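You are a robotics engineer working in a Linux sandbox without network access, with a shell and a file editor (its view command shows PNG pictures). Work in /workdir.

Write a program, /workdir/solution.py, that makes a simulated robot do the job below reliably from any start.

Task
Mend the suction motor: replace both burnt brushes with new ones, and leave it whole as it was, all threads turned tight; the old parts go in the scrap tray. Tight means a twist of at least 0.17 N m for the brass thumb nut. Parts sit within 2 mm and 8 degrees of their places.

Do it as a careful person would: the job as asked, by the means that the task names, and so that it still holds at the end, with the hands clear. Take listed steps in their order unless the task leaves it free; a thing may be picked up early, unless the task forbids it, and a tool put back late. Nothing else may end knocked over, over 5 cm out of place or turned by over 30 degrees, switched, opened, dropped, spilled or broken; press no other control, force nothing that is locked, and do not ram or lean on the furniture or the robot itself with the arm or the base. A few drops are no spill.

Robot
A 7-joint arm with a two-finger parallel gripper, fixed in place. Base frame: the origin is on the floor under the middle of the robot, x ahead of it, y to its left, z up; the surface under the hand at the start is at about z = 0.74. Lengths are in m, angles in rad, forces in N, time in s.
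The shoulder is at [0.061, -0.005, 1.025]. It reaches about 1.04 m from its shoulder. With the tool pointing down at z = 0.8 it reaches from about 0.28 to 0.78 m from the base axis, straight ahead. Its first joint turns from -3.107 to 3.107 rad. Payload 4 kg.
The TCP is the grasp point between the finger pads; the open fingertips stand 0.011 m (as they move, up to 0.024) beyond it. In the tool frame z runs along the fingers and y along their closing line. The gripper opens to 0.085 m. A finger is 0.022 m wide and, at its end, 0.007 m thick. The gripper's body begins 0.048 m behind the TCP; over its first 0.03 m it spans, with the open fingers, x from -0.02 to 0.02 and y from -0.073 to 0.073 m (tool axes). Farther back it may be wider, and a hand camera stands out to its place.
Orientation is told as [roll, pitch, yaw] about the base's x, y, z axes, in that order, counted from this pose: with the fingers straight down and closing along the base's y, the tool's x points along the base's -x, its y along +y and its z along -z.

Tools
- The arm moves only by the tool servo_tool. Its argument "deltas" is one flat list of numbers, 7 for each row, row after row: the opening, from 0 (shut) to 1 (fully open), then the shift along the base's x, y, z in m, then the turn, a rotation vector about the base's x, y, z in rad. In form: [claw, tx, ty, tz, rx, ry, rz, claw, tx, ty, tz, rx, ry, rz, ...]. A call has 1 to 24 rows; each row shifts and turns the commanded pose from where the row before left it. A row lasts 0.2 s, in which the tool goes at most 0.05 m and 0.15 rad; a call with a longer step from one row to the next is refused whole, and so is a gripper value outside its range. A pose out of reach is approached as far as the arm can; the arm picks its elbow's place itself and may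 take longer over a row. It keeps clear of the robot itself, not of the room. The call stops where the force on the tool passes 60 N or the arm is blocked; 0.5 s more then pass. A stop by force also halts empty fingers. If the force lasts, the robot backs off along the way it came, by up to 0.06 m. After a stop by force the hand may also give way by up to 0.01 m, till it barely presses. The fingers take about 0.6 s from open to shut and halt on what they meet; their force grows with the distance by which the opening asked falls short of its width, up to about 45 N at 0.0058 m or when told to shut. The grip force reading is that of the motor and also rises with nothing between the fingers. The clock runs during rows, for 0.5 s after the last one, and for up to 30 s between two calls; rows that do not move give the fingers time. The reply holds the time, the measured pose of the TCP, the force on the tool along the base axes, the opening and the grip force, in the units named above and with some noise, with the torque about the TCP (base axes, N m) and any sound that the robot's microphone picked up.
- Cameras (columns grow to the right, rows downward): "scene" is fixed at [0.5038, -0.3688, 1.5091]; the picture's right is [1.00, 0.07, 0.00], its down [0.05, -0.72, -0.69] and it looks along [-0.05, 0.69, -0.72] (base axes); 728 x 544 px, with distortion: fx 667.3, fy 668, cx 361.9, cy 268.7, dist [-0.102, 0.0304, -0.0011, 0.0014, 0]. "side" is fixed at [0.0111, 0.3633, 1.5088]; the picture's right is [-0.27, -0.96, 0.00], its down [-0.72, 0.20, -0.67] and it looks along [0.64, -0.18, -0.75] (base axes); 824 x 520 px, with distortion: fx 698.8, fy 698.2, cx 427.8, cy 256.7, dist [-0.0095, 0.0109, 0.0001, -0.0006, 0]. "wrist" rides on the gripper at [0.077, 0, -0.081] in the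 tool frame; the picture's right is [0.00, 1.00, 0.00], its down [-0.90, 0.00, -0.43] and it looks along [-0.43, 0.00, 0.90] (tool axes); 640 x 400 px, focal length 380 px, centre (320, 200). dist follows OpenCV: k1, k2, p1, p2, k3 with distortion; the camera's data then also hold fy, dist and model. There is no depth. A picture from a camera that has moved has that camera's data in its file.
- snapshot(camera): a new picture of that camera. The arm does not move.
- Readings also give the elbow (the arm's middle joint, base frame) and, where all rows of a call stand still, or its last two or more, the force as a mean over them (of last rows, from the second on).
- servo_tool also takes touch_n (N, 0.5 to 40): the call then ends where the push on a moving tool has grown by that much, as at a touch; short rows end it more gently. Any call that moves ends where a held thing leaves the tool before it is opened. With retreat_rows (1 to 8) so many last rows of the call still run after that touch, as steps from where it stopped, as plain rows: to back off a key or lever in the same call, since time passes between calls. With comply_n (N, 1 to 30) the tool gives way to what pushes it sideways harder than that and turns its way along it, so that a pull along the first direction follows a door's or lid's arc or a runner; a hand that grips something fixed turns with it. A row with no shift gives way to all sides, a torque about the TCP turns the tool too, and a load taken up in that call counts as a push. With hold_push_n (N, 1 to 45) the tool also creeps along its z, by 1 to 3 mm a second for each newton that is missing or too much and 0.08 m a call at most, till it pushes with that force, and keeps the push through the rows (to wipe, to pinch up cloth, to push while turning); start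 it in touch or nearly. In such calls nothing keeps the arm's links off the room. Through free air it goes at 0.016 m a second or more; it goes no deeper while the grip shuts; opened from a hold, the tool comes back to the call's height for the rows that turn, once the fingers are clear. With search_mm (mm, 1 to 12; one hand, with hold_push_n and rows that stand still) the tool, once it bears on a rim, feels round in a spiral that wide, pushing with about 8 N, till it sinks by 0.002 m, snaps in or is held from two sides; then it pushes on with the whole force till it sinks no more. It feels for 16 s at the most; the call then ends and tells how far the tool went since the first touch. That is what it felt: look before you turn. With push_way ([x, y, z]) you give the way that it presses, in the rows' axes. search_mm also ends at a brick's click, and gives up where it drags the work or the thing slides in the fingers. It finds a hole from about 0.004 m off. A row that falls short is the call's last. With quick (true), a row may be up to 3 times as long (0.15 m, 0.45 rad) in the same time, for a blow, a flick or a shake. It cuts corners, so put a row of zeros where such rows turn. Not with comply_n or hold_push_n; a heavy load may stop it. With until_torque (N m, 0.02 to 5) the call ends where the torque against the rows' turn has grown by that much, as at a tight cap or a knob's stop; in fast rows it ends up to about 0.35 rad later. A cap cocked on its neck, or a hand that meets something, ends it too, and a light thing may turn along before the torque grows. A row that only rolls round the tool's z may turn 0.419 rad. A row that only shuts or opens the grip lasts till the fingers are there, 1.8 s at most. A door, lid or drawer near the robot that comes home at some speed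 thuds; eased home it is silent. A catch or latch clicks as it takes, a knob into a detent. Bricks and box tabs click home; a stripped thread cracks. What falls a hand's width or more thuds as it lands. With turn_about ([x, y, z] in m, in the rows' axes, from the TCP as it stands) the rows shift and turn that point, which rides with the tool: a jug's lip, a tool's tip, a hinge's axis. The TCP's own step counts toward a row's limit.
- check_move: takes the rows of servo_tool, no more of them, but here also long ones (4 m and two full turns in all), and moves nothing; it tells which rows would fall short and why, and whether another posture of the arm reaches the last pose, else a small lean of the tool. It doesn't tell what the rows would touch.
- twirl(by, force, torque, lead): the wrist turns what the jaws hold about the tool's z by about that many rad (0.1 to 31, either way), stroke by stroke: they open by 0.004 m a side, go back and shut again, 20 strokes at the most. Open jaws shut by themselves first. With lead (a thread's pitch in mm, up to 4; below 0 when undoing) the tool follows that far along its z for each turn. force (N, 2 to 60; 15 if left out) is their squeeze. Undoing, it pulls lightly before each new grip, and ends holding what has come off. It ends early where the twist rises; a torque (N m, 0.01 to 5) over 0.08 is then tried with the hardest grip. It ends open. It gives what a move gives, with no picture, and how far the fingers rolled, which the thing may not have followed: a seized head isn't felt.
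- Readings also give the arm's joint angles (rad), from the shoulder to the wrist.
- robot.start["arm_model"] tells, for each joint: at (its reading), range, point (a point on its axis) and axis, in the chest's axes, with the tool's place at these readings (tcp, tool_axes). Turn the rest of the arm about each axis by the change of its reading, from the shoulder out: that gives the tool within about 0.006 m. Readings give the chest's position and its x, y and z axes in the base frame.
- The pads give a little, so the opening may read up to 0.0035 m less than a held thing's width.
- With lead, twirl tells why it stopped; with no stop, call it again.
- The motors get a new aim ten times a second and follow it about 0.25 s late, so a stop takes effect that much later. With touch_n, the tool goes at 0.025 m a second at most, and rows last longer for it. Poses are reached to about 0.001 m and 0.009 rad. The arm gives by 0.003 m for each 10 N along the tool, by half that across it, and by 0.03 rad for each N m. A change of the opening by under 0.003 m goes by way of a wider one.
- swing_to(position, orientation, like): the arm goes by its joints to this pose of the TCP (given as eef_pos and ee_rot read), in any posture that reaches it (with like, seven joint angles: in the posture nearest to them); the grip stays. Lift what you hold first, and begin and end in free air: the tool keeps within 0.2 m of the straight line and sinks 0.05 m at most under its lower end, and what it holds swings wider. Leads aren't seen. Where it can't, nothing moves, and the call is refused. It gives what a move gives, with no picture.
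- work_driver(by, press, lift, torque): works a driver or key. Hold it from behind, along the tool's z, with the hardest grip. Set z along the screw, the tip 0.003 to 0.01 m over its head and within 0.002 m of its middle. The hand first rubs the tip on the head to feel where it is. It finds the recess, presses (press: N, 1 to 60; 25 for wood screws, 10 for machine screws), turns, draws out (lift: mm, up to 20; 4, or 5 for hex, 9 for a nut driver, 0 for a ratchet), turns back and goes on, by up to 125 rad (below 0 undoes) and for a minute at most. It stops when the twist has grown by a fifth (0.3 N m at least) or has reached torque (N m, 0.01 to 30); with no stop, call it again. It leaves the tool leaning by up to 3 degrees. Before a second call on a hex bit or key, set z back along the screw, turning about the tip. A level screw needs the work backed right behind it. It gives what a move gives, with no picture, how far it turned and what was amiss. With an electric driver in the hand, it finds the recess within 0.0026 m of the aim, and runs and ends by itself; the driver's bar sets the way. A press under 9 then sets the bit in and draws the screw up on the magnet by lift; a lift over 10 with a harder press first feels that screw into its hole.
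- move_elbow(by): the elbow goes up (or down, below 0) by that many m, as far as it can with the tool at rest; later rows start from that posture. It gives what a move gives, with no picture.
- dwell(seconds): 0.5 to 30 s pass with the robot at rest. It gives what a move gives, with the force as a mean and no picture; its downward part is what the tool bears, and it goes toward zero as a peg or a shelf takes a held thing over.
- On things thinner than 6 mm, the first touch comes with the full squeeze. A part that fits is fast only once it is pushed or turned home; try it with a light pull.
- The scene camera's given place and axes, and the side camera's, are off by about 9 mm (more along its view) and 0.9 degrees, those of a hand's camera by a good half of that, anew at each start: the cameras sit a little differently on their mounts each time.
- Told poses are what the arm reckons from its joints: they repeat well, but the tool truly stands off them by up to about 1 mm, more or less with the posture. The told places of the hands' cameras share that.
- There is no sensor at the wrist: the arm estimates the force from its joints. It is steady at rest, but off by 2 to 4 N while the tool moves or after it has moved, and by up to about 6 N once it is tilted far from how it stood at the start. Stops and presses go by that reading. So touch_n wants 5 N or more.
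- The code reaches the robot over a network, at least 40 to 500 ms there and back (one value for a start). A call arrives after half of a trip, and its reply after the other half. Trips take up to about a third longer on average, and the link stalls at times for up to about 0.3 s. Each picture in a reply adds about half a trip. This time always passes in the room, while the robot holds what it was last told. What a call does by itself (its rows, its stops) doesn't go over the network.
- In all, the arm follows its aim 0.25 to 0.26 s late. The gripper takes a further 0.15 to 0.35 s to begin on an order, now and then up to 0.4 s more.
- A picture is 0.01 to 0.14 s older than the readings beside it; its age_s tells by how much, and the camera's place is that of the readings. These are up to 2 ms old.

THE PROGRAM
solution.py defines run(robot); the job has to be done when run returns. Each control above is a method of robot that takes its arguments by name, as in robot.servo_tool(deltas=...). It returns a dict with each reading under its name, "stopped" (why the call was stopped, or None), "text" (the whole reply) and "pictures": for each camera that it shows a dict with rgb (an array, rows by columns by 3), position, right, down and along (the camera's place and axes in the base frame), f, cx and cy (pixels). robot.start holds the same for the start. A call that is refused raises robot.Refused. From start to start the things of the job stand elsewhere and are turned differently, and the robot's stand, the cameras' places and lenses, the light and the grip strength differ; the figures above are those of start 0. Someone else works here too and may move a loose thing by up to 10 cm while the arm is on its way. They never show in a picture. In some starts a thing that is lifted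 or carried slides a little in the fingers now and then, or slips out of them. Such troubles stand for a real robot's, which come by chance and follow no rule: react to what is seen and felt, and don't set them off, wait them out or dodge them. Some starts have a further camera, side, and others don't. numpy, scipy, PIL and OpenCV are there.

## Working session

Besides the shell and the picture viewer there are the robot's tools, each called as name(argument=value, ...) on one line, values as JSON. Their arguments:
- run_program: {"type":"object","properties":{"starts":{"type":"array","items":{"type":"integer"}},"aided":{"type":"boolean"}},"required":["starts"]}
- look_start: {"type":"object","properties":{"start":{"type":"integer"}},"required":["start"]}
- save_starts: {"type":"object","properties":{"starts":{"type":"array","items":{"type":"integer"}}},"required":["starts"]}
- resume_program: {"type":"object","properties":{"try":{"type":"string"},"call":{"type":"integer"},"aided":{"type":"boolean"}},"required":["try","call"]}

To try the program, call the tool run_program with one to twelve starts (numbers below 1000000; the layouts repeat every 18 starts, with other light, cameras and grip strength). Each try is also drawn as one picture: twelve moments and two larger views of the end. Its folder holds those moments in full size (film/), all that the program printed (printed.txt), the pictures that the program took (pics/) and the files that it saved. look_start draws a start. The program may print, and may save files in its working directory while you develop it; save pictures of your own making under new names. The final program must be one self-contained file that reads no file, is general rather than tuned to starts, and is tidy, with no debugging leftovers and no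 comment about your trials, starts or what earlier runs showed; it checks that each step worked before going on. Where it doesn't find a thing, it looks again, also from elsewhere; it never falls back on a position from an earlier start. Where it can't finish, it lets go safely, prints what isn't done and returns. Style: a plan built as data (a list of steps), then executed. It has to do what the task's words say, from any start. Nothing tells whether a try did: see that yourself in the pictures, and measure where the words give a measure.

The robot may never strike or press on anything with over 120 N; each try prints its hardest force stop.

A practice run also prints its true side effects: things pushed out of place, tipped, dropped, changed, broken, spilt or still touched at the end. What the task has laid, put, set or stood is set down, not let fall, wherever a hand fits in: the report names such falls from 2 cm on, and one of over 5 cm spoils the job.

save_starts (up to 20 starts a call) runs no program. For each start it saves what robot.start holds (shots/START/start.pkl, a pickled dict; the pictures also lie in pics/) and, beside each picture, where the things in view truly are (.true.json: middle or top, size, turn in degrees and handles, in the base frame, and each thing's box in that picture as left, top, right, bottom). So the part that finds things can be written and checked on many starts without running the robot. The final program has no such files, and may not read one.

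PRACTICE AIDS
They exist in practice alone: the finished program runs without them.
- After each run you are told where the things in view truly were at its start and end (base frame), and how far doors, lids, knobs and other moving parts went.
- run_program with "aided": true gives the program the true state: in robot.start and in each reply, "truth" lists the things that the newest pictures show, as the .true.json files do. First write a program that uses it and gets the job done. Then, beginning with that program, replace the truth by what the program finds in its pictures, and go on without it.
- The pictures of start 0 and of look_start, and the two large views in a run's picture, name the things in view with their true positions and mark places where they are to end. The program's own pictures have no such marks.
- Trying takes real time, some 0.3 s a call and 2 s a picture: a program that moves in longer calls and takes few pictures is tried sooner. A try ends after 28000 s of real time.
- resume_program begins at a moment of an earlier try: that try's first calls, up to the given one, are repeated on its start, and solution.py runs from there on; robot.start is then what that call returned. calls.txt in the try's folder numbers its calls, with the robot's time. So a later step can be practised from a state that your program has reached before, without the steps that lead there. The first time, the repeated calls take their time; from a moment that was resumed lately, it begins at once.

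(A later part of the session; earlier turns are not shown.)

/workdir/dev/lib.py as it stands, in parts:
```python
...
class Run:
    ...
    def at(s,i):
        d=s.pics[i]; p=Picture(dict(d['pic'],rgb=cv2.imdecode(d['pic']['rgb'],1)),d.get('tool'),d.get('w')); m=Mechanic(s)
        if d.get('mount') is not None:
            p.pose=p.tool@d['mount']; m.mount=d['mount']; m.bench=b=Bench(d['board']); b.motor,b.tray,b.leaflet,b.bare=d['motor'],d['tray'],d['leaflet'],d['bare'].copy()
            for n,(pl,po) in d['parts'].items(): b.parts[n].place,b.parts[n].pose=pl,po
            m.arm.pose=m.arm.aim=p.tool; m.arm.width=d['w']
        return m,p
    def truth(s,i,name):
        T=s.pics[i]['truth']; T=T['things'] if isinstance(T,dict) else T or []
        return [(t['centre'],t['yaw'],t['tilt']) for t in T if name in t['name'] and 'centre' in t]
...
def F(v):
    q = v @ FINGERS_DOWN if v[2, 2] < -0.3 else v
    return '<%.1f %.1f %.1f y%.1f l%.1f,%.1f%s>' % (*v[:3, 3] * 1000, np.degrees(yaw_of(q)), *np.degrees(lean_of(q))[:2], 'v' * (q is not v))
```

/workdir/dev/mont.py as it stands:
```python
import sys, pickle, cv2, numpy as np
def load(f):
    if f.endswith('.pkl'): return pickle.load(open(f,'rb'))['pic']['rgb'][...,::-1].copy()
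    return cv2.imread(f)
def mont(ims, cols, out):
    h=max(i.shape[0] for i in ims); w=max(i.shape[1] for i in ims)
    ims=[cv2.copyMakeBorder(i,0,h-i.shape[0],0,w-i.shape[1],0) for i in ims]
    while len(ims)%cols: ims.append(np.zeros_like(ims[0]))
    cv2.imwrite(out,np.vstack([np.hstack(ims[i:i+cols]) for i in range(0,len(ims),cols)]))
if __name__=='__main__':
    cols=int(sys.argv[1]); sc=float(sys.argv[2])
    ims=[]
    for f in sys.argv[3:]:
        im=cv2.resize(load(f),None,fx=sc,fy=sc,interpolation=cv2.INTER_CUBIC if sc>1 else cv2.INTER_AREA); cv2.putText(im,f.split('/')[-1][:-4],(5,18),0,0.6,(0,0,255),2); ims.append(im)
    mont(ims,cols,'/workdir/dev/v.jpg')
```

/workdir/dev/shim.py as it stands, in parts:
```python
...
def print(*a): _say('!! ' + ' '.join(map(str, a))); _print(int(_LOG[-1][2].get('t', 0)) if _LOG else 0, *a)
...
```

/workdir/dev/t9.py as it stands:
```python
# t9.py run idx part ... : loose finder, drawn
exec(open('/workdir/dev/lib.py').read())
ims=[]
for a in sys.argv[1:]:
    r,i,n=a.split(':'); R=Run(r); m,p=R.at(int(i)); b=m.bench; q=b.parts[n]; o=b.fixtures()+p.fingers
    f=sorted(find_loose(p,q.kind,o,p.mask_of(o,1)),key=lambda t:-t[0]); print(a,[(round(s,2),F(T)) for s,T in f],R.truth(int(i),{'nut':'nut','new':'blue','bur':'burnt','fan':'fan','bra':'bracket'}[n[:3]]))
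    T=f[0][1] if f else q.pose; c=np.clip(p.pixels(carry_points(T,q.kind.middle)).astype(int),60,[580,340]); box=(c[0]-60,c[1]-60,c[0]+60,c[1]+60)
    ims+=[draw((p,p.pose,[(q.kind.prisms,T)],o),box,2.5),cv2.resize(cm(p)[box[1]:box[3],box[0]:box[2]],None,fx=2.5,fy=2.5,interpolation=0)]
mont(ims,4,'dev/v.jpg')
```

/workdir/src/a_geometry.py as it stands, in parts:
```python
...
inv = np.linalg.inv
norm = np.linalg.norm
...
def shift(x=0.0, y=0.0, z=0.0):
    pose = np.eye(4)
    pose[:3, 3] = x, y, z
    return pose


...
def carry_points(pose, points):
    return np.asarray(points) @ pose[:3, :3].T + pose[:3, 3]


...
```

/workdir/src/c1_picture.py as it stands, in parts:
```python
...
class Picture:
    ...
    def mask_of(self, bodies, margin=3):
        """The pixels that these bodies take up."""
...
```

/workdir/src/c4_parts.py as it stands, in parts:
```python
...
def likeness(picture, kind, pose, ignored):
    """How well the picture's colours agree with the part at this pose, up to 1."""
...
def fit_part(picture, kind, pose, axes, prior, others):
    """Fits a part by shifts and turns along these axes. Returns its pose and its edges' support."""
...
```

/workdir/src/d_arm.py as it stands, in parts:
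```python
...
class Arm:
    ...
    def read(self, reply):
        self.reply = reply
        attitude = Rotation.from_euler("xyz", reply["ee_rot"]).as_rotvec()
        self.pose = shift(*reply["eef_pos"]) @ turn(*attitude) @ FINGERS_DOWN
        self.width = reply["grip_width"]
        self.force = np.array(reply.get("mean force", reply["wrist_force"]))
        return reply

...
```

```bash
cd /workdir && cat > dev/held.py <<'E'
# held.py RUN... : true in-hand position against the measured one
exec(open('/workdir/dev/lib.py').read())
NM={'nut':'nut','new':'blue','bur':'burnt','fan':'fan','bra':'bracket'}
for r in sys.argv[1:]:
    R=Run(r)
    for i,d in enumerate(R.pics):
        for n,(pl,po) in d.get('parts',{}).items():
            if pl=='hand':
                T=R.truth(i,NM[n[:3]])
                if T:
                    c,y,tl=min(T,key=lambda t:norm(np.array(t[0])-d['tool'][:3,3]))
                    print(r[-7:],i,int(d['t']),n,F(po),(carry_points(inv(d['tool']),c)*1000).round(0),'tilt',tl)
E
python3 dev/held.py 017_start21; grep -n -i "trouble\|!!" runs/017_start*/trace.txt | cut -c1-200
```

```text
start21 8 38 fan <0.1 -0.0 37.5 y180.0 l0.0,0.1v> [-1. -0. 25.] tilt 0
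start21 9 41 fan <0.1 -0.1 37.8 y-180.0 l0.2,-0.3v> [-0. -0. 25.] tilt 1
start21 14 517 nut 1 <0.0 0.0 39.0 y-0.0 l0.0,0.0v> [-0.  1. 30.] tilt 3
start21 15 522 nut 1 <2.7 0.3 39.4 y-0.0 l-0.2,0.2v> [ 0.  0. 30.] tilt 3
start21 19 846 nut 2 <0.0 0.0 39.0 y-0.0 l0.0,0.0v> [-1.  0. 29.] tilt 1
start21 20 851 nut 2 <1.6 0.2 39.3 y-0.0 l-0.1,-0.1v> [-1. -0. 30.] tilt 1
start21 23 876 bracket <-0.1 -0.0 31.6 y180.0 l0.0,0.1v> [-1.  0. 23.] tilt 0
start21 24 879 bracket <-0.3 -0.2 31.5 y-179.9 l0.1,0.6v> [-0.  1. 22.] tilt 0
start21 27 902 burnt brush 1 <-0.0 0.0 32.6 y-180.0 l-0.0,-0.1v> [-1.  0. 24.] tilt 3
start21 28 907 burnt brush 1 <-0.0 0.0 32.6 y-180.0 l-0.0,-0.1v> [-0. -0. 25.] tilt 7
start21 31 931 burnt brush 2 <0.3 0.0 32.5 y-0.0 l-0.0,-0.1v> [ 1.  0. 25.] tilt 3
start21 32 935 burnt brush 2 <0.3 0.0 32.5 y-0.0 l-0.0,-0.1v> [ 2.  0. 25.] tilt 7
start21 37 963 new brush 1 <-0.6 0.0 32.8 y-180.0 l-0.0,0.0v> [-2.  0. 24.] tilt 0
start21 38 970 new brush 1 <-0.5 -0.1 32.9 y-179.8 l-0.1,0.4v> [-2.  0. 25.] tilt 0
start21 43 994 new brush 2 <-2.8 0.0 35.1 y90.0 l-0.0,-11.7v> [-1.  0. 27.] tilt 1
start21 44 999 new brush 2 <-3.5 -1.3 35.1 y90.6 l-0.4,-12.3v> [-2.  1. 28.] tilt 6
start21 48 1023 new brush 2 <-0.0 -0.0 32.0 y-0.0 l0.0,-0.2v> [ 2. -0. 23.] tilt 1
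start21 49 1028 new brush 2 <-0.5 -0.1 31.7 y0.1 l-0.0,-0.5v> [ 2.  1. 26.] tilt 0
start21 54 1052 bracket <0.0 -0.0 31.9 y0.0 l0.0,0.2v> [ 1.  0. 22.] tilt 0
start21 55 1057 bracket <-0.1 -0.2 31.8 y-0.5 l0.2,0.7v> [ 0.  1. 28.] tilt 0
start21 60 1100 nut 1 <0.4 -0.0 38.5 y-180.0 l0.0,-0.0v> [ 0. -0. 24.] tilt 0
start21 63 1119 nut 1 <20.3 -0.0 24.3 y-0.1 l-0.1,-107.3> [ 7.  0. 21.] tilt 74
runs/017_start20/trace.txt:166: 669.3 !! Trouble with 'screw the first thumb nut tight': the wrist was stopped: out of reach
runs/017_start20/trace.txt:168: 670.3 !! Trouble with 'screw the first thumb nut tight': the arm was stopped on its way: out of reach
runs/017_start20/trace.txt:170: 671.2 !! Trouble with 'screw the first thumb nut tight': the arm was stopped on its way: out of reach
runs/017_start20/trace.txt:176: 805.0 !! Trouble with 'screw the first thumb nut tight': the part slipped out of the fingers
runs/017_start20/trace.txt:183: 959.5 !! Trouble with 'screw the first thumb nut tight': the part slipped out of the fingers
runs/017_start20/trace.txt:190:1108.1 !! Trouble with 'screw the first thumb nut tight': the part slipped out of the fingers
runs/017_start20/trace.txt:192:1109.5 !! Not done: screw the first thumb nut tight; screw the second thumb nut tight; push the fan home
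runs/017_start21/trace.txt:31: 211.5 !! Trouble with 'undo the first thumb nut': the part slipped out of the fingers
runs/017_start21/trace.txt:33: 212.4 !! Trouble with 'undo the first thumb nut': the part slipped out of the fingers
runs/017_start21/trace.txt:40: 376.9 !! Trouble with 'undo the first thumb nut': the part slipped out of the fingers
runs/017_start21/trace.txt:62: 701.6 !! Trouble with 'undo the second thumb nut': the part slipped out of the fingers
runs/017_start21/trace.txt:200:1103.6 !! Trouble with 'screw the first thumb nut tight': the part slipped out of the fingers
runs/017_start21/trace.txt:210:1119.8 !! Trouble with 'screw the first thumb nut tight': there is no free spot on the bench
runs/017_start21/trace.txt:211:1119.8 !! Trouble with 'screw the first thumb nut tight': there is no free spot on the bench
runs/017_start21/trace.txt:212:1119.8 !! Trouble with 'screw the first thumb nut tight': there is no free spot on the bench
runs/017_start21/trace.txt:213:1119.8 !! Trouble with 'screw the first thumb nut tight': there is no free spot on the bench
runs/017_start21/trace.txt:214:1119.8 !! Trouble with 'screw the first thumb nut tight': there is no free spot on the bench
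runs/017_start21/trace.txt:216:1119.8 !! Trouble with 'let go safely': there is no free spot on the bench
runs/017_start21/trace.txt:217:1119.8 !! Trouble with 'let go safely': there is no free spot on the bench
runs/017_start21/trace.txt:218:1119.8 !! Trouble with 'let go safely': there is no free spot on the bench
runs/017_start21/trace.txt:219:1119.8 !! Trouble with 'let go safely': there is no free spot on the bench
runs/017_start21/trace.txt:220:1119.8 !! Trouble with 'let go safely': there is no free spot on the bench
runs/017_start21/trace.txt:221:1119.8 !! Trouble with 'let go safely': there is no free spot on the bench
runs/017_start21/trace.txt:222:1119.8 !! Not done: screw the first thumb nut tight; screw the second thumb nut tight; push the fan home
runs/017_start23/trace.txt:31: 189.4 !! Trouble with 'undo the first thumb nut': the part slipped out of the fingers
runs/017_start23/trace.txt:38: 339.9 !! Trouble with 'undo the first thumb nut': the part slipped out of the fingers
runs/017_start23/trace.txt:64: 698.5 !! Trouble with 'undo the second thumb nut': the part slipped out of the fingers
runs/017_start23/trace.txt:158:1035.9 !! Trouble with 'fit the second new brush, its carbon toward the shaft': the part does not sit in its place
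runs/017_start23/trace.txt:174:1051.2 !! Trouble with 'fit the second new brush, its carbon toward the shaft': the part does not sit in its place
runs/017_start23/trace.txt:215:1099.6 !! Trouble with 'screw the first thumb nut tight': the part is no longer where it was
runs/017_start23/trace.txt:221:1107.2 !! Trouble with 'screw the first thumb nut tight': the part is no longer where it was
runs/017_start23/trace.txt:237:1237.6 !! Trouble with 'screw the first thumb nut tight': the wrist was stopped: out of reach
runs/017_start23/trace.txt:239:1238.5 !! Trouble with 'screw the first thumb nut tight': the arm was stopped on its way: out of reach
runs/017_start23/trace.txt:241:1239.3 !! Trouble with 'screw the first thumb nut tight': the arm was stopped on its way: out of reach
runs/017_start23/trace.txt:248:1385.3 !! Trouble with 'screw the first thumb nut tight': the part slipped out of the fingers
runs/017_start23/trace.txt:250:1386.6 !! Not done: screw the first thumb nut tight; screw the second thumb nut tight; push the fan home
runs/017_start32/trace.txt:31: 229.4 !! Trouble with 'undo the first thumb nut': the nut is not between the fingers
runs/017_start32/trace.txt:38: 392.3 !! Trouble with 'undo the first thumb nut': the part slipped out of the fingers
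runs/017_start32/trace.txt:45: 568.5 !! Trouble with 'undo the first thumb nut': the nut is not between the fingers
runs/017_start32/trace.txt:47: 569.5 !! Trouble with 'undo the first thumb nut': the part slipped out of the fingers
runs/017_start32/trace.txt:55: 753.1 !! Trouble with 'undo the first thumb nut': the part slipped out of the fingers
runs/017_start32/trace.txt:63: 937.4 !! Trouble with 'undo the first thumb nut': the part slipped out of the fingers
runs/017_start32/trace.txt:65: 939.0 !! Not done: undo the first thumb nut; undo the second thumb nut; lift the end bracket off; lay the first burnt brush in the scrap tray; lay the second burnt brush
```

```bash
cd /workdir && cat > dev/t10.py <<'E'
exec(open('/workdir/dev/lib.py').read())
NM={'nut':'nut','new':'blue','bur':'burnt','fan':'fan','bra':'bracket'}
def mh(picture, kind, expected, pz):
    ignored = picture.mask_of(picture.fingers, 0)
    scored = []
    for x,z in [(0,0),(-.002,0),(.002,0),(-.004,0),(.004,0),(0,.003),(0,.006),(0,.009)]:
        pose, support = fit_part(picture, kind, picture.tool @ shift(x=x,z=z) @ expected, picture.tool,
                                 [0.002, 0.001, pz, 0.005, 0.01, 0.005], picture.fingers)
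        scored.append((inv(picture.tool) @ pose, 0.4 * likeness(picture, kind, pose, ignored) + 0.6 * support))
    return scored
for r in sys.argv[1:]:
    R=Run(r)
    for i,d in enumerate(R.pics):
        for n,(pl,po) in d.get('parts',{}).items():
            if pl=='hand' and n[:3]!='bur':
                T=R.truth(i,NM[n[:3]])
                if T:
                    m,p=R.at(i); k=m.bench.parts[n].kind
                    c,y,tl=min(T,key=lambda t:norm(np.array(t[0])-d['tool'][:3,3]))
                    S=mh(p,k,po,0.004); best=max(S,key=lambda t:t[1])
                    f=lambda t:'%s %.2f'%((carry_points(t[0],k.middle)[[0,2]]*1000).round(1),t[1])
                    print(r[-2:],i,n[:7],'true',(carry_points(inv(d['tool']),c)*1000).round(0)[[0,2]],'exp',f((po,0)),'best',f(best),'| from0',f(S[0]),'| from z6',f(S[6]))
E
python3 dev/t10.py 017_start21 017_start20 017_start23
```

```text
21 8 fan true [-1. 25.] exp [ 0.1 25.1] 0.00 best [-0.3 26. ] 0.90 | from0 [-0.3 26. ] 0.90 | from z6 [-0.8 29.3] 0.77
21 9 fan true [-0. 25.] exp [ 0.2 25.4] 0.00 best [-0.3 26. ] 0.94 | from0 [-0.3 26. ] 0.94 | from z6 [-0.6 27.4] 0.86
21 14 nut 1 true [-0. 30.] exp [ 0.  25.5] 0.00 best [-0.4 31. ] 0.87 | from0 [-0.4 27.6] 0.55 | from z6 [-0.4 31. ] 0.87
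21 15 nut 1 true [ 0. 30.] exp [ 2.7 25.9] 0.00 best [ 0.1 30.4] 0.86 | from0 [ 0.1 30.4] 0.86 | from z6 [ 1.3 34.3] 0.47
21 19 nut 2 true [-1. 29.] exp [ 0.  25.5] 0.00 best [-0.9 30.1] 0.90 | from0 [-0.5 28.5] 0.76 | from z6 [-1.  30.3] 0.90
21 20 nut 2 true [-1. 30.] exp [ 1.6 25.8] 0.00 best [-0.9 30.1] 0.92 | from0 [-0.9 30. ] 0.91 | from z6 [-0.1 34.1] 0.45
21 23 bracket true [-1. 23.] exp [-0.1 22. ] 0.00 best [-0.4 21.9] 0.81 | from0 [-0.4 21.9] 0.81 | from z6 [-1.1 29.8] 0.43
21 24 bracket true [-0. 22.] exp [-0.4 21.9] 0.00 best [-0.5 22.1] 0.80 | from0 [-0.5 22.1] 0.80 | from z6 [-1. 28.] 0.45
21 37 new bru true [-2. 24.] exp [-0.6 24.8] 0.00 best [-0.6 25.1] 0.82 | from0 [-0.6 25.1] 0.82 | from z6 [ 0.3 28.5] 0.59
21 38 new bru true [-2. 25.] exp [-0.5 25. ] 0.00 best [-0.2 24.3] 0.86 | from0 [-0.2 24.3] 0.86 | from z6 [ 0.9 27.6] 0.65
21 43 new bru true [-1. 27.] exp [-1.2 27.3] 0.00 best [-1.8 27.2] 0.79 | from0 [-1.1 26.4] 0.77 | from z6 [-2.1 34. ] 0.29
21 44 new bru true [-2. 28.] exp [-1.8 27.3] 0.00 best [-3.3 29.4] 0.87 | from0 [-2.6 28.5] 0.85 | from z6 [ 0.3 29.8] 0.39
21 48 new bru true [ 2. 23.] exp [ 0. 24.] 0.00 best [-0.1 23.3] 0.74 | from0 [-0.1 23.3] 0.74 | from z6 [ 0.3 28.9] 0.54
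21 49 new bru true [ 2. 26.] exp [-0.5 23.8] 0.00 best [ 0.3 23.9] 0.84 | from0 [-0.6 24.8] 0.81 | from z6 [-0.1 27.9] 0.72
21 54 bracket true [ 1. 22.] exp [-0.  22.3] 0.00 best [-0.2 22.2] 0.78 | from0 [-0.2 22.2] 0.78 | from z6 [-0.8 29.7] 0.38
21 55 bracket true [ 0. 28.] exp [-0.2 22.2] 0.00 best [-0.1 27.4] 0.84 | from0 [ 0.2 21.7] 0.46 | from z6 [-0.1 27.4] 0.84
21 60 nut 1 true [ 0. 24.] exp [ 0.4 25. ] 0.00 best [ 0.1 25.6] 0.92 | from0 [ 0.1 25.6] 0.92 | from z6 [-0. 32.] 0.49
21 63 nut 1 true [ 7. 21.] exp [ 7.4 20.2] 0.00 best [ 7.1 21. ] 0.96 | from0 [ 7.1 21. ] 0.96 | from z6 [ 6.5 26.4] 0.56
20 8 fan true [-0. 25.] exp [ 0.3 24.6] 0.00 best [-0.2 25. ] 0.86 | from0 [-0.2 25. ] 0.86 | from z6 [-1.  30.2] 0.64
20 9 fan true [-1. 25.] exp [-0.1 24.9] 0.00 best [-0.2 25. ] 0.94 | from0 [-0.2 25. ] 0.94 | from z6 [-1.1 28.3] 0.76
20 12 nut 1 true [-0. 29.] exp [-0.  25.5] 0.00 best [-1.  30.1] 0.80 | from0 [-0.9 29.1] 0.72 | from z6 [-0.1 29.8] 0.76
20 13 nut 1 true [ 0. 29.] exp [ 3.3 25.6] 0.00 best [-0.1 29.4] 0.84 | from0 [-0.1 29.4] 0.84 | from z6 [ 1.1 34.2] 0.40
20 16 nut 2 true [-1. 30.] exp [ 0.  25.5] 0.00 best [-2.1 31.1] 0.82 | from0 [-1.9 29.5] 0.70 | from z6 [-1.6 31.1] 0.75
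20 17 nut 2 true [-1. 31.] exp [ 1.5 25.8] 0.00 best [-1.5 30.5] 0.84 | from0 [-1.5 30.5] 0.84 | from z6 [-0.9 35.5] 0.47
20 20 bracket true [-1. 23.] exp [-0.6 22. ] 0.00 best [-0.6 21.8] 0.77 | from0 [-0.6 21.8] 0.77 | from z6 [-1.1 28. ] 0.44
20 21 bracket true [-1. 23.] exp [-0.6 21.9] 0.00 best [-0.6 21.9] 0.78 | from0 [-0.6 21.9] 0.78 | from z6 [-1.  27.8] 0.42
20 33 new bru true [-1. 24.] exp [ 0.2 23.9] 0.00 best [-0.  23.4] 0.85 | from0 [ 0.1 23.5] 0.82 | from z6 [ 1.3 27.5] 0.55
20 34 new bru true [-2. 24.] exp [-0.3 23.7] 0.00 best [-1.3 26.4] 0.85 | from0 [ 0.1 23.4] 0.83 | from z6 [ 1.3 25.9] 0.65
20 39 new bru true [ 3. 24.] exp [-0.1 23.9] 0.00 best [ 1.3 22.5] 0.87 | from0 [ 1.3 22.5] 0.87 | from z6 [ 2.3 25.4] 0.65
20 40 new bru true [ 3. 24.] exp [ 0.8 23.3] 0.00 best [ 0.4 23.7] 0.81 | from0 [ 0.4 23.7] 0.81 | from z6 [ 1.6 27.5] 0.67
20 45 bracket true [-1. 22.] exp [-0.6 21.6] 0.00 best [-0.4 21.1] 0.74 | from0 [-0.4 21.1] 0.74 | from z6 [-1.1 28.4] 0.34
20 46 bracket true [-1. 23.] exp [-0.4 21.1] 0.00 best [-0.4 21. ] 0.77 | from0 [-0.4 21. ] 0.77 | from z6 [-0.8 27.8] 0.37
20 51 nut 1 true [-2. 26.] exp [-0.8 25.4] 0.00 best [-1.1 25.5] 0.90 | from0 [-1.2 25.6] 0.87 | from z6 [-0.8 32.2] 0.46
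20 52 nut 1 true [-1. 25.] exp [-1.1 25.5] 0.00 best [-1.1 25.6] 0.90 | from0 [-1.3 25.7] 0.90 | from z6 [-0.9 32.2] 0.47
23 8 fan true [ 0. 24.] exp [ 0.1 24.8] 0.00 best [ 0.3 25.1] 0.84 | from0 [-0.1 25.4] 0.79 | from z6 [-0.9 29.2] 0.67
23 9 fan true [-0. 25.] exp [ 0.4 25. ] 0.00 best [ 0.1 25.2] 0.88 | from0 [-0.  25.3] 0.87 | from z6 [-1.  28.8] 0.72
23 14 nut 1 true [-0. 31.] exp [-0.  25.5] 0.00 best [-0.2 31.8] 0.87 | from0 [-1.8 27.6] 0.37 | from z6 [-0.2 31.8] 0.87
23 15 nut 1 true [ 1. 32.] exp [ 3.4 26. ] 0.00 best [-0.2 31.6] 0.88 | from0 [-0.3 31.9] 0.86 | from z6 [ 1.9 34.1] 0.40
23 19 nut 2 true [ 0. 31.] exp [-0.  25.5] 0.00 best [-0.5 32.2] 0.88 | from0 [-1.3 27. ] 0.41 | from z6 [-0.4 32.2] 0.88
23 20 nut 2 true [ 1. 32.] exp [ 3.5 26. ] 0.00 best [-0.2 31.7] 0.87 | from0 [-0.  31.5] 0.86 | from z6 [ 1.8 34.5] 0.42
23 23 bracket true [ 0. 22.] exp [ 0.2 21.8] 0.00 best [-0.1 21.5] 0.76 | from0 [-0.1 21.5] 0.76 | from z6 [-0.9 29.1] 0.37
23 24 bracket true [-0. 22.] exp [-0.2 21.6] 0.00 best [-0.2 21.7] 0.71 | from0 [-0.2 21.7] 0.71 | from z6 [-1. 29.] 0.41
23 36 new bru true [-2. 24.] exp [-0.1 24.6] 0.00 best [-0.3 24.3] 0.79 | from0 [-0.3 24.3] 0.79 | from z6 [ 3.3 27.2] 0.50
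23 37 new bru true [-1. 24.] exp [-0.5 24.5] 0.00 best [-1.4 26.6] 0.79 | from0 [-0.1 24. ] 0.78 | from z6 [ 2.2 25.5] 0.62
23 43 new bru true [ 2. 25.] exp [ 0.  24.8] 0.00 best [-0.3 24.5] 0.83 | from0 [-0.3 24.5] 0.83 | from z6 [ 1.1 28.2] 0.62
23 44 new bru true [ 2. 26.] exp [-0.4 24.7] 0.00 best [ 0.6 25.3] 0.79 | from0 [-0.1 25.9] 0.77 | from z6 [-0.2 29. ] 0.71
23 48 new bru true [ 2. 24.] exp [ 0.6 23.9] 0.00 best [-0.9 24.4] 0.72 | from0 [ 1.3 22.2] 0.70 | from z6 [ 3.  26.1] 0.61
23 49 new bru true [ 3. 24.] exp [ 0.1 23.6] 0.00 best [ 0.5 23.1] 0.77 | from0 [ 0.5 23.1] 0.77 | from z6 [ 1.6 26.7] 0.64
23 53 new bru true [ 2. 24.] exp [ 0.2 24.1] 0.00 best [-1.1 24.7] 0.75 | from0 [ 0.7 22.9] 0.72 | from z6 [ 1.7 27.8] 0.60
23 54 new bru true [ 2. 24.] exp [-0.6 24.1] 0.00 best [ 0.2 23.3] 0.77 | from0 [ 0.2 23.3] 0.77 | from z6 [ 1.1 26.7] 0.63
23 59 bracket true [ 1. 22.] exp [-0.3 21.9] 0.00 best [ 0.1 21.7] 0.69 | from0 [ 0.  21.7] 0.69 | from z6 [-0.7 28.8] 0.34
23 60 bracket true [ 1. 27.] exp [ 0.1 21.7] 0.00 best [ 0.3 25.4] 0.79 | from0 [ 0.3 21.6] 0.44 | from z6 [ 0.3 25.4] 0.79
23 69 nut 1 true [-0. 25.] exp [-0.1 25.4] 0.00 best [-0.4 25.6] 0.88 | from0 [-0.4 25.6] 0.88 | from z6 [-0.2 32.4] 0.45
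23 70 nut 1 true [-0. 25.] exp [-0.3 25.5] 0.00 best [-0.4 25.7] 0.85 | from0 [-0.5 25.7] 0.85 | from z6 [-0.2 32.3] 0.45
```

```bash
cd /workdir && grep -n -B1 -A1 "feel_round" runs/017_start*/trace.txt | cut -c10-220; python3 - <<'E'
import pickle,numpy as np
np.set_printoptions(precision=1,suppress=True,linewidth=200)
for r in (20,21,23):
    L=pickle.load(open(f'/workdir/runs/017_start{r}/log.pkl','rb'))['log']
    for i,(n,k,o,c) in enumerate(L):
        if 'search_mm' in k:
            print(r,[l for l in o['text'].splitlines() if not l.split(':')[0] in ('t','eef_pos','ee_rot','wrist_force','ft_torque','grip_width','finger_force','joint angles','elbow','chest position','chest axes')])
            for n,k,o,c in L[i-1:i+5]:
                d=np.reshape(k.get('deltas',[0]*7),(-1,7))
                print('  ',c,o['t'],len(d),f'{d[0,0]*85:.0f}',(d[:,1:4].sum(0)*1000).round(1),f'{d[:,6].sum():.2f} |',np.array(o['eef_pos'])*1000,f"w{o['grip_width']*1000:.1f}",np.array(o['wrist_force']).round(0),(o['stopped'] or '')[:70])
E
```

```text
start20/trace.txt-161- 554.0 feel <452.1 -162.5 899.5 y89.5 l0.2,-0.1v><452.0 -162.1 907.3 y89.4 l-0.0,-0.1v> stopped in row 7: the force on the tool changed by -> 0.0078
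start20/trace.txt:162: 571.6 feel_round <450.1 -162.4 900.3 y87.2 l-0.6,-0.8v>  -> 
start20/trace.txt-163- 572.5 feel <450.1 -162.4 899.5 y87.2 l-0.6,-0.8v><450.0 -162.3 900.2 y86.7 l-0.7,-0.9v>  -> 0.0007

start21/trace.txt-180-1064.1 feel <535.0 381.0 883.4 y135.4 l1.1,1.1v><535.8 379.9 888.0 y135.1 l1.0,0.9v>  -> 0.0048
start21/trace.txt:181:1081.1 feel_round <534.4 380.5 887.3 y134.5 l1.0,0.6v>  -> 
start21/trace.txt-182-1082.2 feel <534.4 380.5 883.4 y134.5 l1.0,0.6v><534.5 380.4 887.3 y134.4 l1.2,0.7v>  -> 0.0039

start23/trace.txt-150-1019.5 feel <511.2 404.0 864.9 y135.9 l-0.2,-0.1v><510.6 404.7 873.7 y135.8 l-0.1,-0.1v> stopped in row 8: the force on the tool changed by -> 0.0089
start23/trace.txt:151:1031.3 feel_round <511.4 405.1 868.9 y134.6 l-1.2,-0.5v> stopped in row 2: it sank and bears again, or is h -> 
start23/trace.txt-152-1032.5 feel <511.4 405.1 864.9 y134.6 l-1.2,-0.5v><511.5 405.0 868.7 y134.6 l-1.1,-0.5v>  -> 0.0038
20 ['mean force: [-0.05, 1.18, 5.4]', "joints allow a turn about the tool's z of: [2.967, -5.411]", 'the tool went since the first touch: [-0.0012, -0.0003, -0.0008]']
   301 554.0 8 0 [ -0.   -0.1 -15. ] 0.00 | [ 452.  -162.1  907.3] w22.8 [-1.  2. -1.] stopped in row 7: the force on the tool changed by as much as was aske
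   302 571.6 2 0 [0. 0. 0.] -0.00 | [ 450.1 -162.4  900.3] w22.3 [ 4. -2.  6.] 
   303 572.5 1 0 [ 0.   0.  -0.8] -0.00 | [ 450.  -162.3  900.2] w22.3 [ 4. -2.  6.] 
   304 574.2 1 32 [0. 0. 0.] 0.00 | [ 450.2 -162.3  900.2] w31.5 [-1.  1. -0.] 
   305 578.0 10 32 [0. 0. 0.] 3.72 | [ 446.  -160.6  894.6] w31.5 [-1.  2.  0.] 
   306 578.9 1 32 [ 5.7 -0.5  0. ] -0.00 | [ 451.1 -160.8  895.4] w31.5 [-0. -0. -0.] 
21 ['mean force: [0.09, -1.48, 5.75]', "joints allow a turn about the tool's z of: [1.92, -5.061]", 'the tool went since the first touch: [-0.0013, 0.0007, -0.001]']
   455 1064.1 21 0 [ -0.   -0.1 -42. ] 0.00 | [535.8 379.9 888. ] w26.4 [-0. -3.  6.] 
   456 1081.1 2 0 [0. 0. 0.] -0.00 | [534.4 380.5 887.3] w26.4 [-0. -6.  7.] 
   457 1082.2 2 0 [ 0.   0.  -3.9] -0.00 | [534.5 380.4 887.3] w26.4 [-1. -7. 13.] 
   458 1084.0 1 36 [0. 0. 0.] 0.00 | [534.4 380.3 887.2] w36.0 [-1. -1.  1.] 
   459 1085.0 1 36 [ 0.  0. 15.] 0.00 | [530.5 385.  894.5] w36.0 [-1. -1. -1.] 
   461 1086.6 2 36 [ 0.   0.  63.6] -0.00 | [530.7 385.  958.3] w35.6 [-1. -1.  0.] 
23 ['mean force: [-0.73, 1.07, 4.16]', "joints allow a turn about the tool's z of: [1.92, -5.061]", 'the tool went since the first touch: [0.0008, 0.0002, -0.0046]', 'stopped in row 2: it sank and bears again, or is held from two sides; the commanded pose is now the measured one']
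   453 1019.5 8 0 [  0.2  -0.2 -15. ] 0.00 | [510.6 404.7 873.7] w14.0 [-1.  1. -1.] stopped in row 8: the force on the tool changed by as much as was aske
   454 1031.3 2 0 [0. 0. 0.] -0.00 | [511.4 405.1 868.9] w14.0 [-1.  1. -2.] stopped in row 2: it sank and bears again, or is held from two sides; 
   455 1032.5 3 0 [ 0.  0. -4.] -0.00 | [511.5 405.  868.7] w14.0 [-2. -0.  3.] 
   456 1034.1 1 23 [0. 0. 0.] -0.00 | [511.4 405.  868.8] w22.7 [-0.  1. -3.] 
   457 1034.8 1 23 [ 0.  0. 15.] -0.00 | [511.5 404.9 879.5] w22.7 [-0.  0. -2.] 
   459 1035.9 2 23 [ 0.   0.  80.3] -0.00 | [511.9 405.2 960. ] w22.7 [ 0.  2. -2.] 
```

```bash
cd /workdir && sed -n 208,232p runs/017_start23/trace.txt | cut -c1-200; python3 dev/t9.py '017_start23:63:nut 1' '017_start23:64:nut 1' '017_start23:66:nut 1' '017_start23:68:nut 1'
```

```text
1092.5 seat_error  -> 0.0002 0.0053 0.83
1092.5 == screw the first thumb nut tight
1094.3 pic#63 call 517 find w=36.0 elbow 1.40
1094.3 find_loose  -> 0.78 <444.7 291.3 767.0 y0.2 l0.0,0.0v>
1094.3 choose_grasp  -> <435.7 296.4 769.0 y150.2 l-17.4,-30.4v> 0.0226
1099.6 pic#64 call 521 pick_up w=32.0 elbow 1.33
1099.6 find_loose  -> 0.39 <582.2 260.2 740.0 y0.1 l0.0,0.0> 0.64 <446.2 288.5 740.0 y1.2 l0.0,0.0>
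1099.6 !! Trouble with 'screw the first thumb nut tight': the part is no longer where it was
1103.4 pic#65 call 524 find w=32.0 elbow 1.40
1103.4 find_loose  -> 0.78 <443.7 290.4 767.0 y-1.3 l0.0,0.0v>
1103.4 choose_grasp  -> <433.4 290.6 769.0 y178.7 l-0.8,-35.0v> 0.0226
1107.2 pic#66 call 527 pick_up w=32.0 elbow 1.33
1107.2 find_loose  -> 0.64 <446.7 288.0 740.0 y-0.4 l0.0,0.0>
1107.2 !! Trouble with 'screw the first thumb nut tight': the part is no longer where it was
1111.5 pic#67 call 530 find w=32.0 elbow 1.40
1111.5 find_loose  -> 0.80 <446.6 287.9 740.0 y1.0 l0.0,0.0>
1111.5 choose_grasp  -> <446.6 287.9 779.0 y-179.0 l0.0,0.0v> 0.0226
1114.1 pic#68 call 532 pick_up w=32.0 elbow 1.36
1114.1 find_loose  -> 0.92 <446.9 288.3 740.0 y2.3 l0.0,0.0>
1114.1 choose_grasp  -> <446.9 288.3 779.0 y-177.7 l0.0,0.0v> 0.0226
1116.7 feel <446.9 288.3 779.0 y-177.7 l0.0,0.0v><447.0 288.8 778.5 y-177.6 l-0.0,0.3v>  -> 0.0007
1119.2 pic#69 call 537 pick_up w=22.7 elbow 1.34
1119.2 measure_held  -> <-0.3 0.0 39.0 y-180.0 l-0.3,0.0v> 0.89
1123.6 pic#70 call 541 put_in w=22.7 elbow 1.35
1123.6 measure_held  -> <-0.3 0.1 39.1 y-180.0 l-0.5,0.0v> 0.85
017_start23:63:nut 1 [(np.float64(0.78), '<444.7 291.3 767.0 y0.2 l0.0,0.0v>')] [([0.588, 0.257, 0.754], 94.0, 0), ([0.447, 0.288, 0.754], 90.0, 0)]
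017_start23:64:nut 1 [(np.float64(0.64), '<446.2 288.5 740.0 y1.2 l0.0,0.0>'), (np.float64(0.39), '<582.2 260.2 740.0 y0.1 l0.0,0.0>')] [([0.588, 0.257, 0.754], 94.0, 0), ([0.447, 0.288, 0.754], 90.0, 0)]
017_start23:66:nut 1 [(np.float64(0.64), '<446.7 288.0 740.0 y-0.4 l0.0,0.0>')] [([0.588, 0.257, 0.754], 94.0, 0), ([0.447, 0.288, 0.754], 90.0, 0)]
017_start23:68:nut 1 [(np.float64(0.92), '<446.9 288.3 740.0 y2.3 l0.0,0.0>')] [([0.588, 0.257, 0.754], 94.0, 0), ([0.447, 0.288, 0.754], 90.0, 0)]
```

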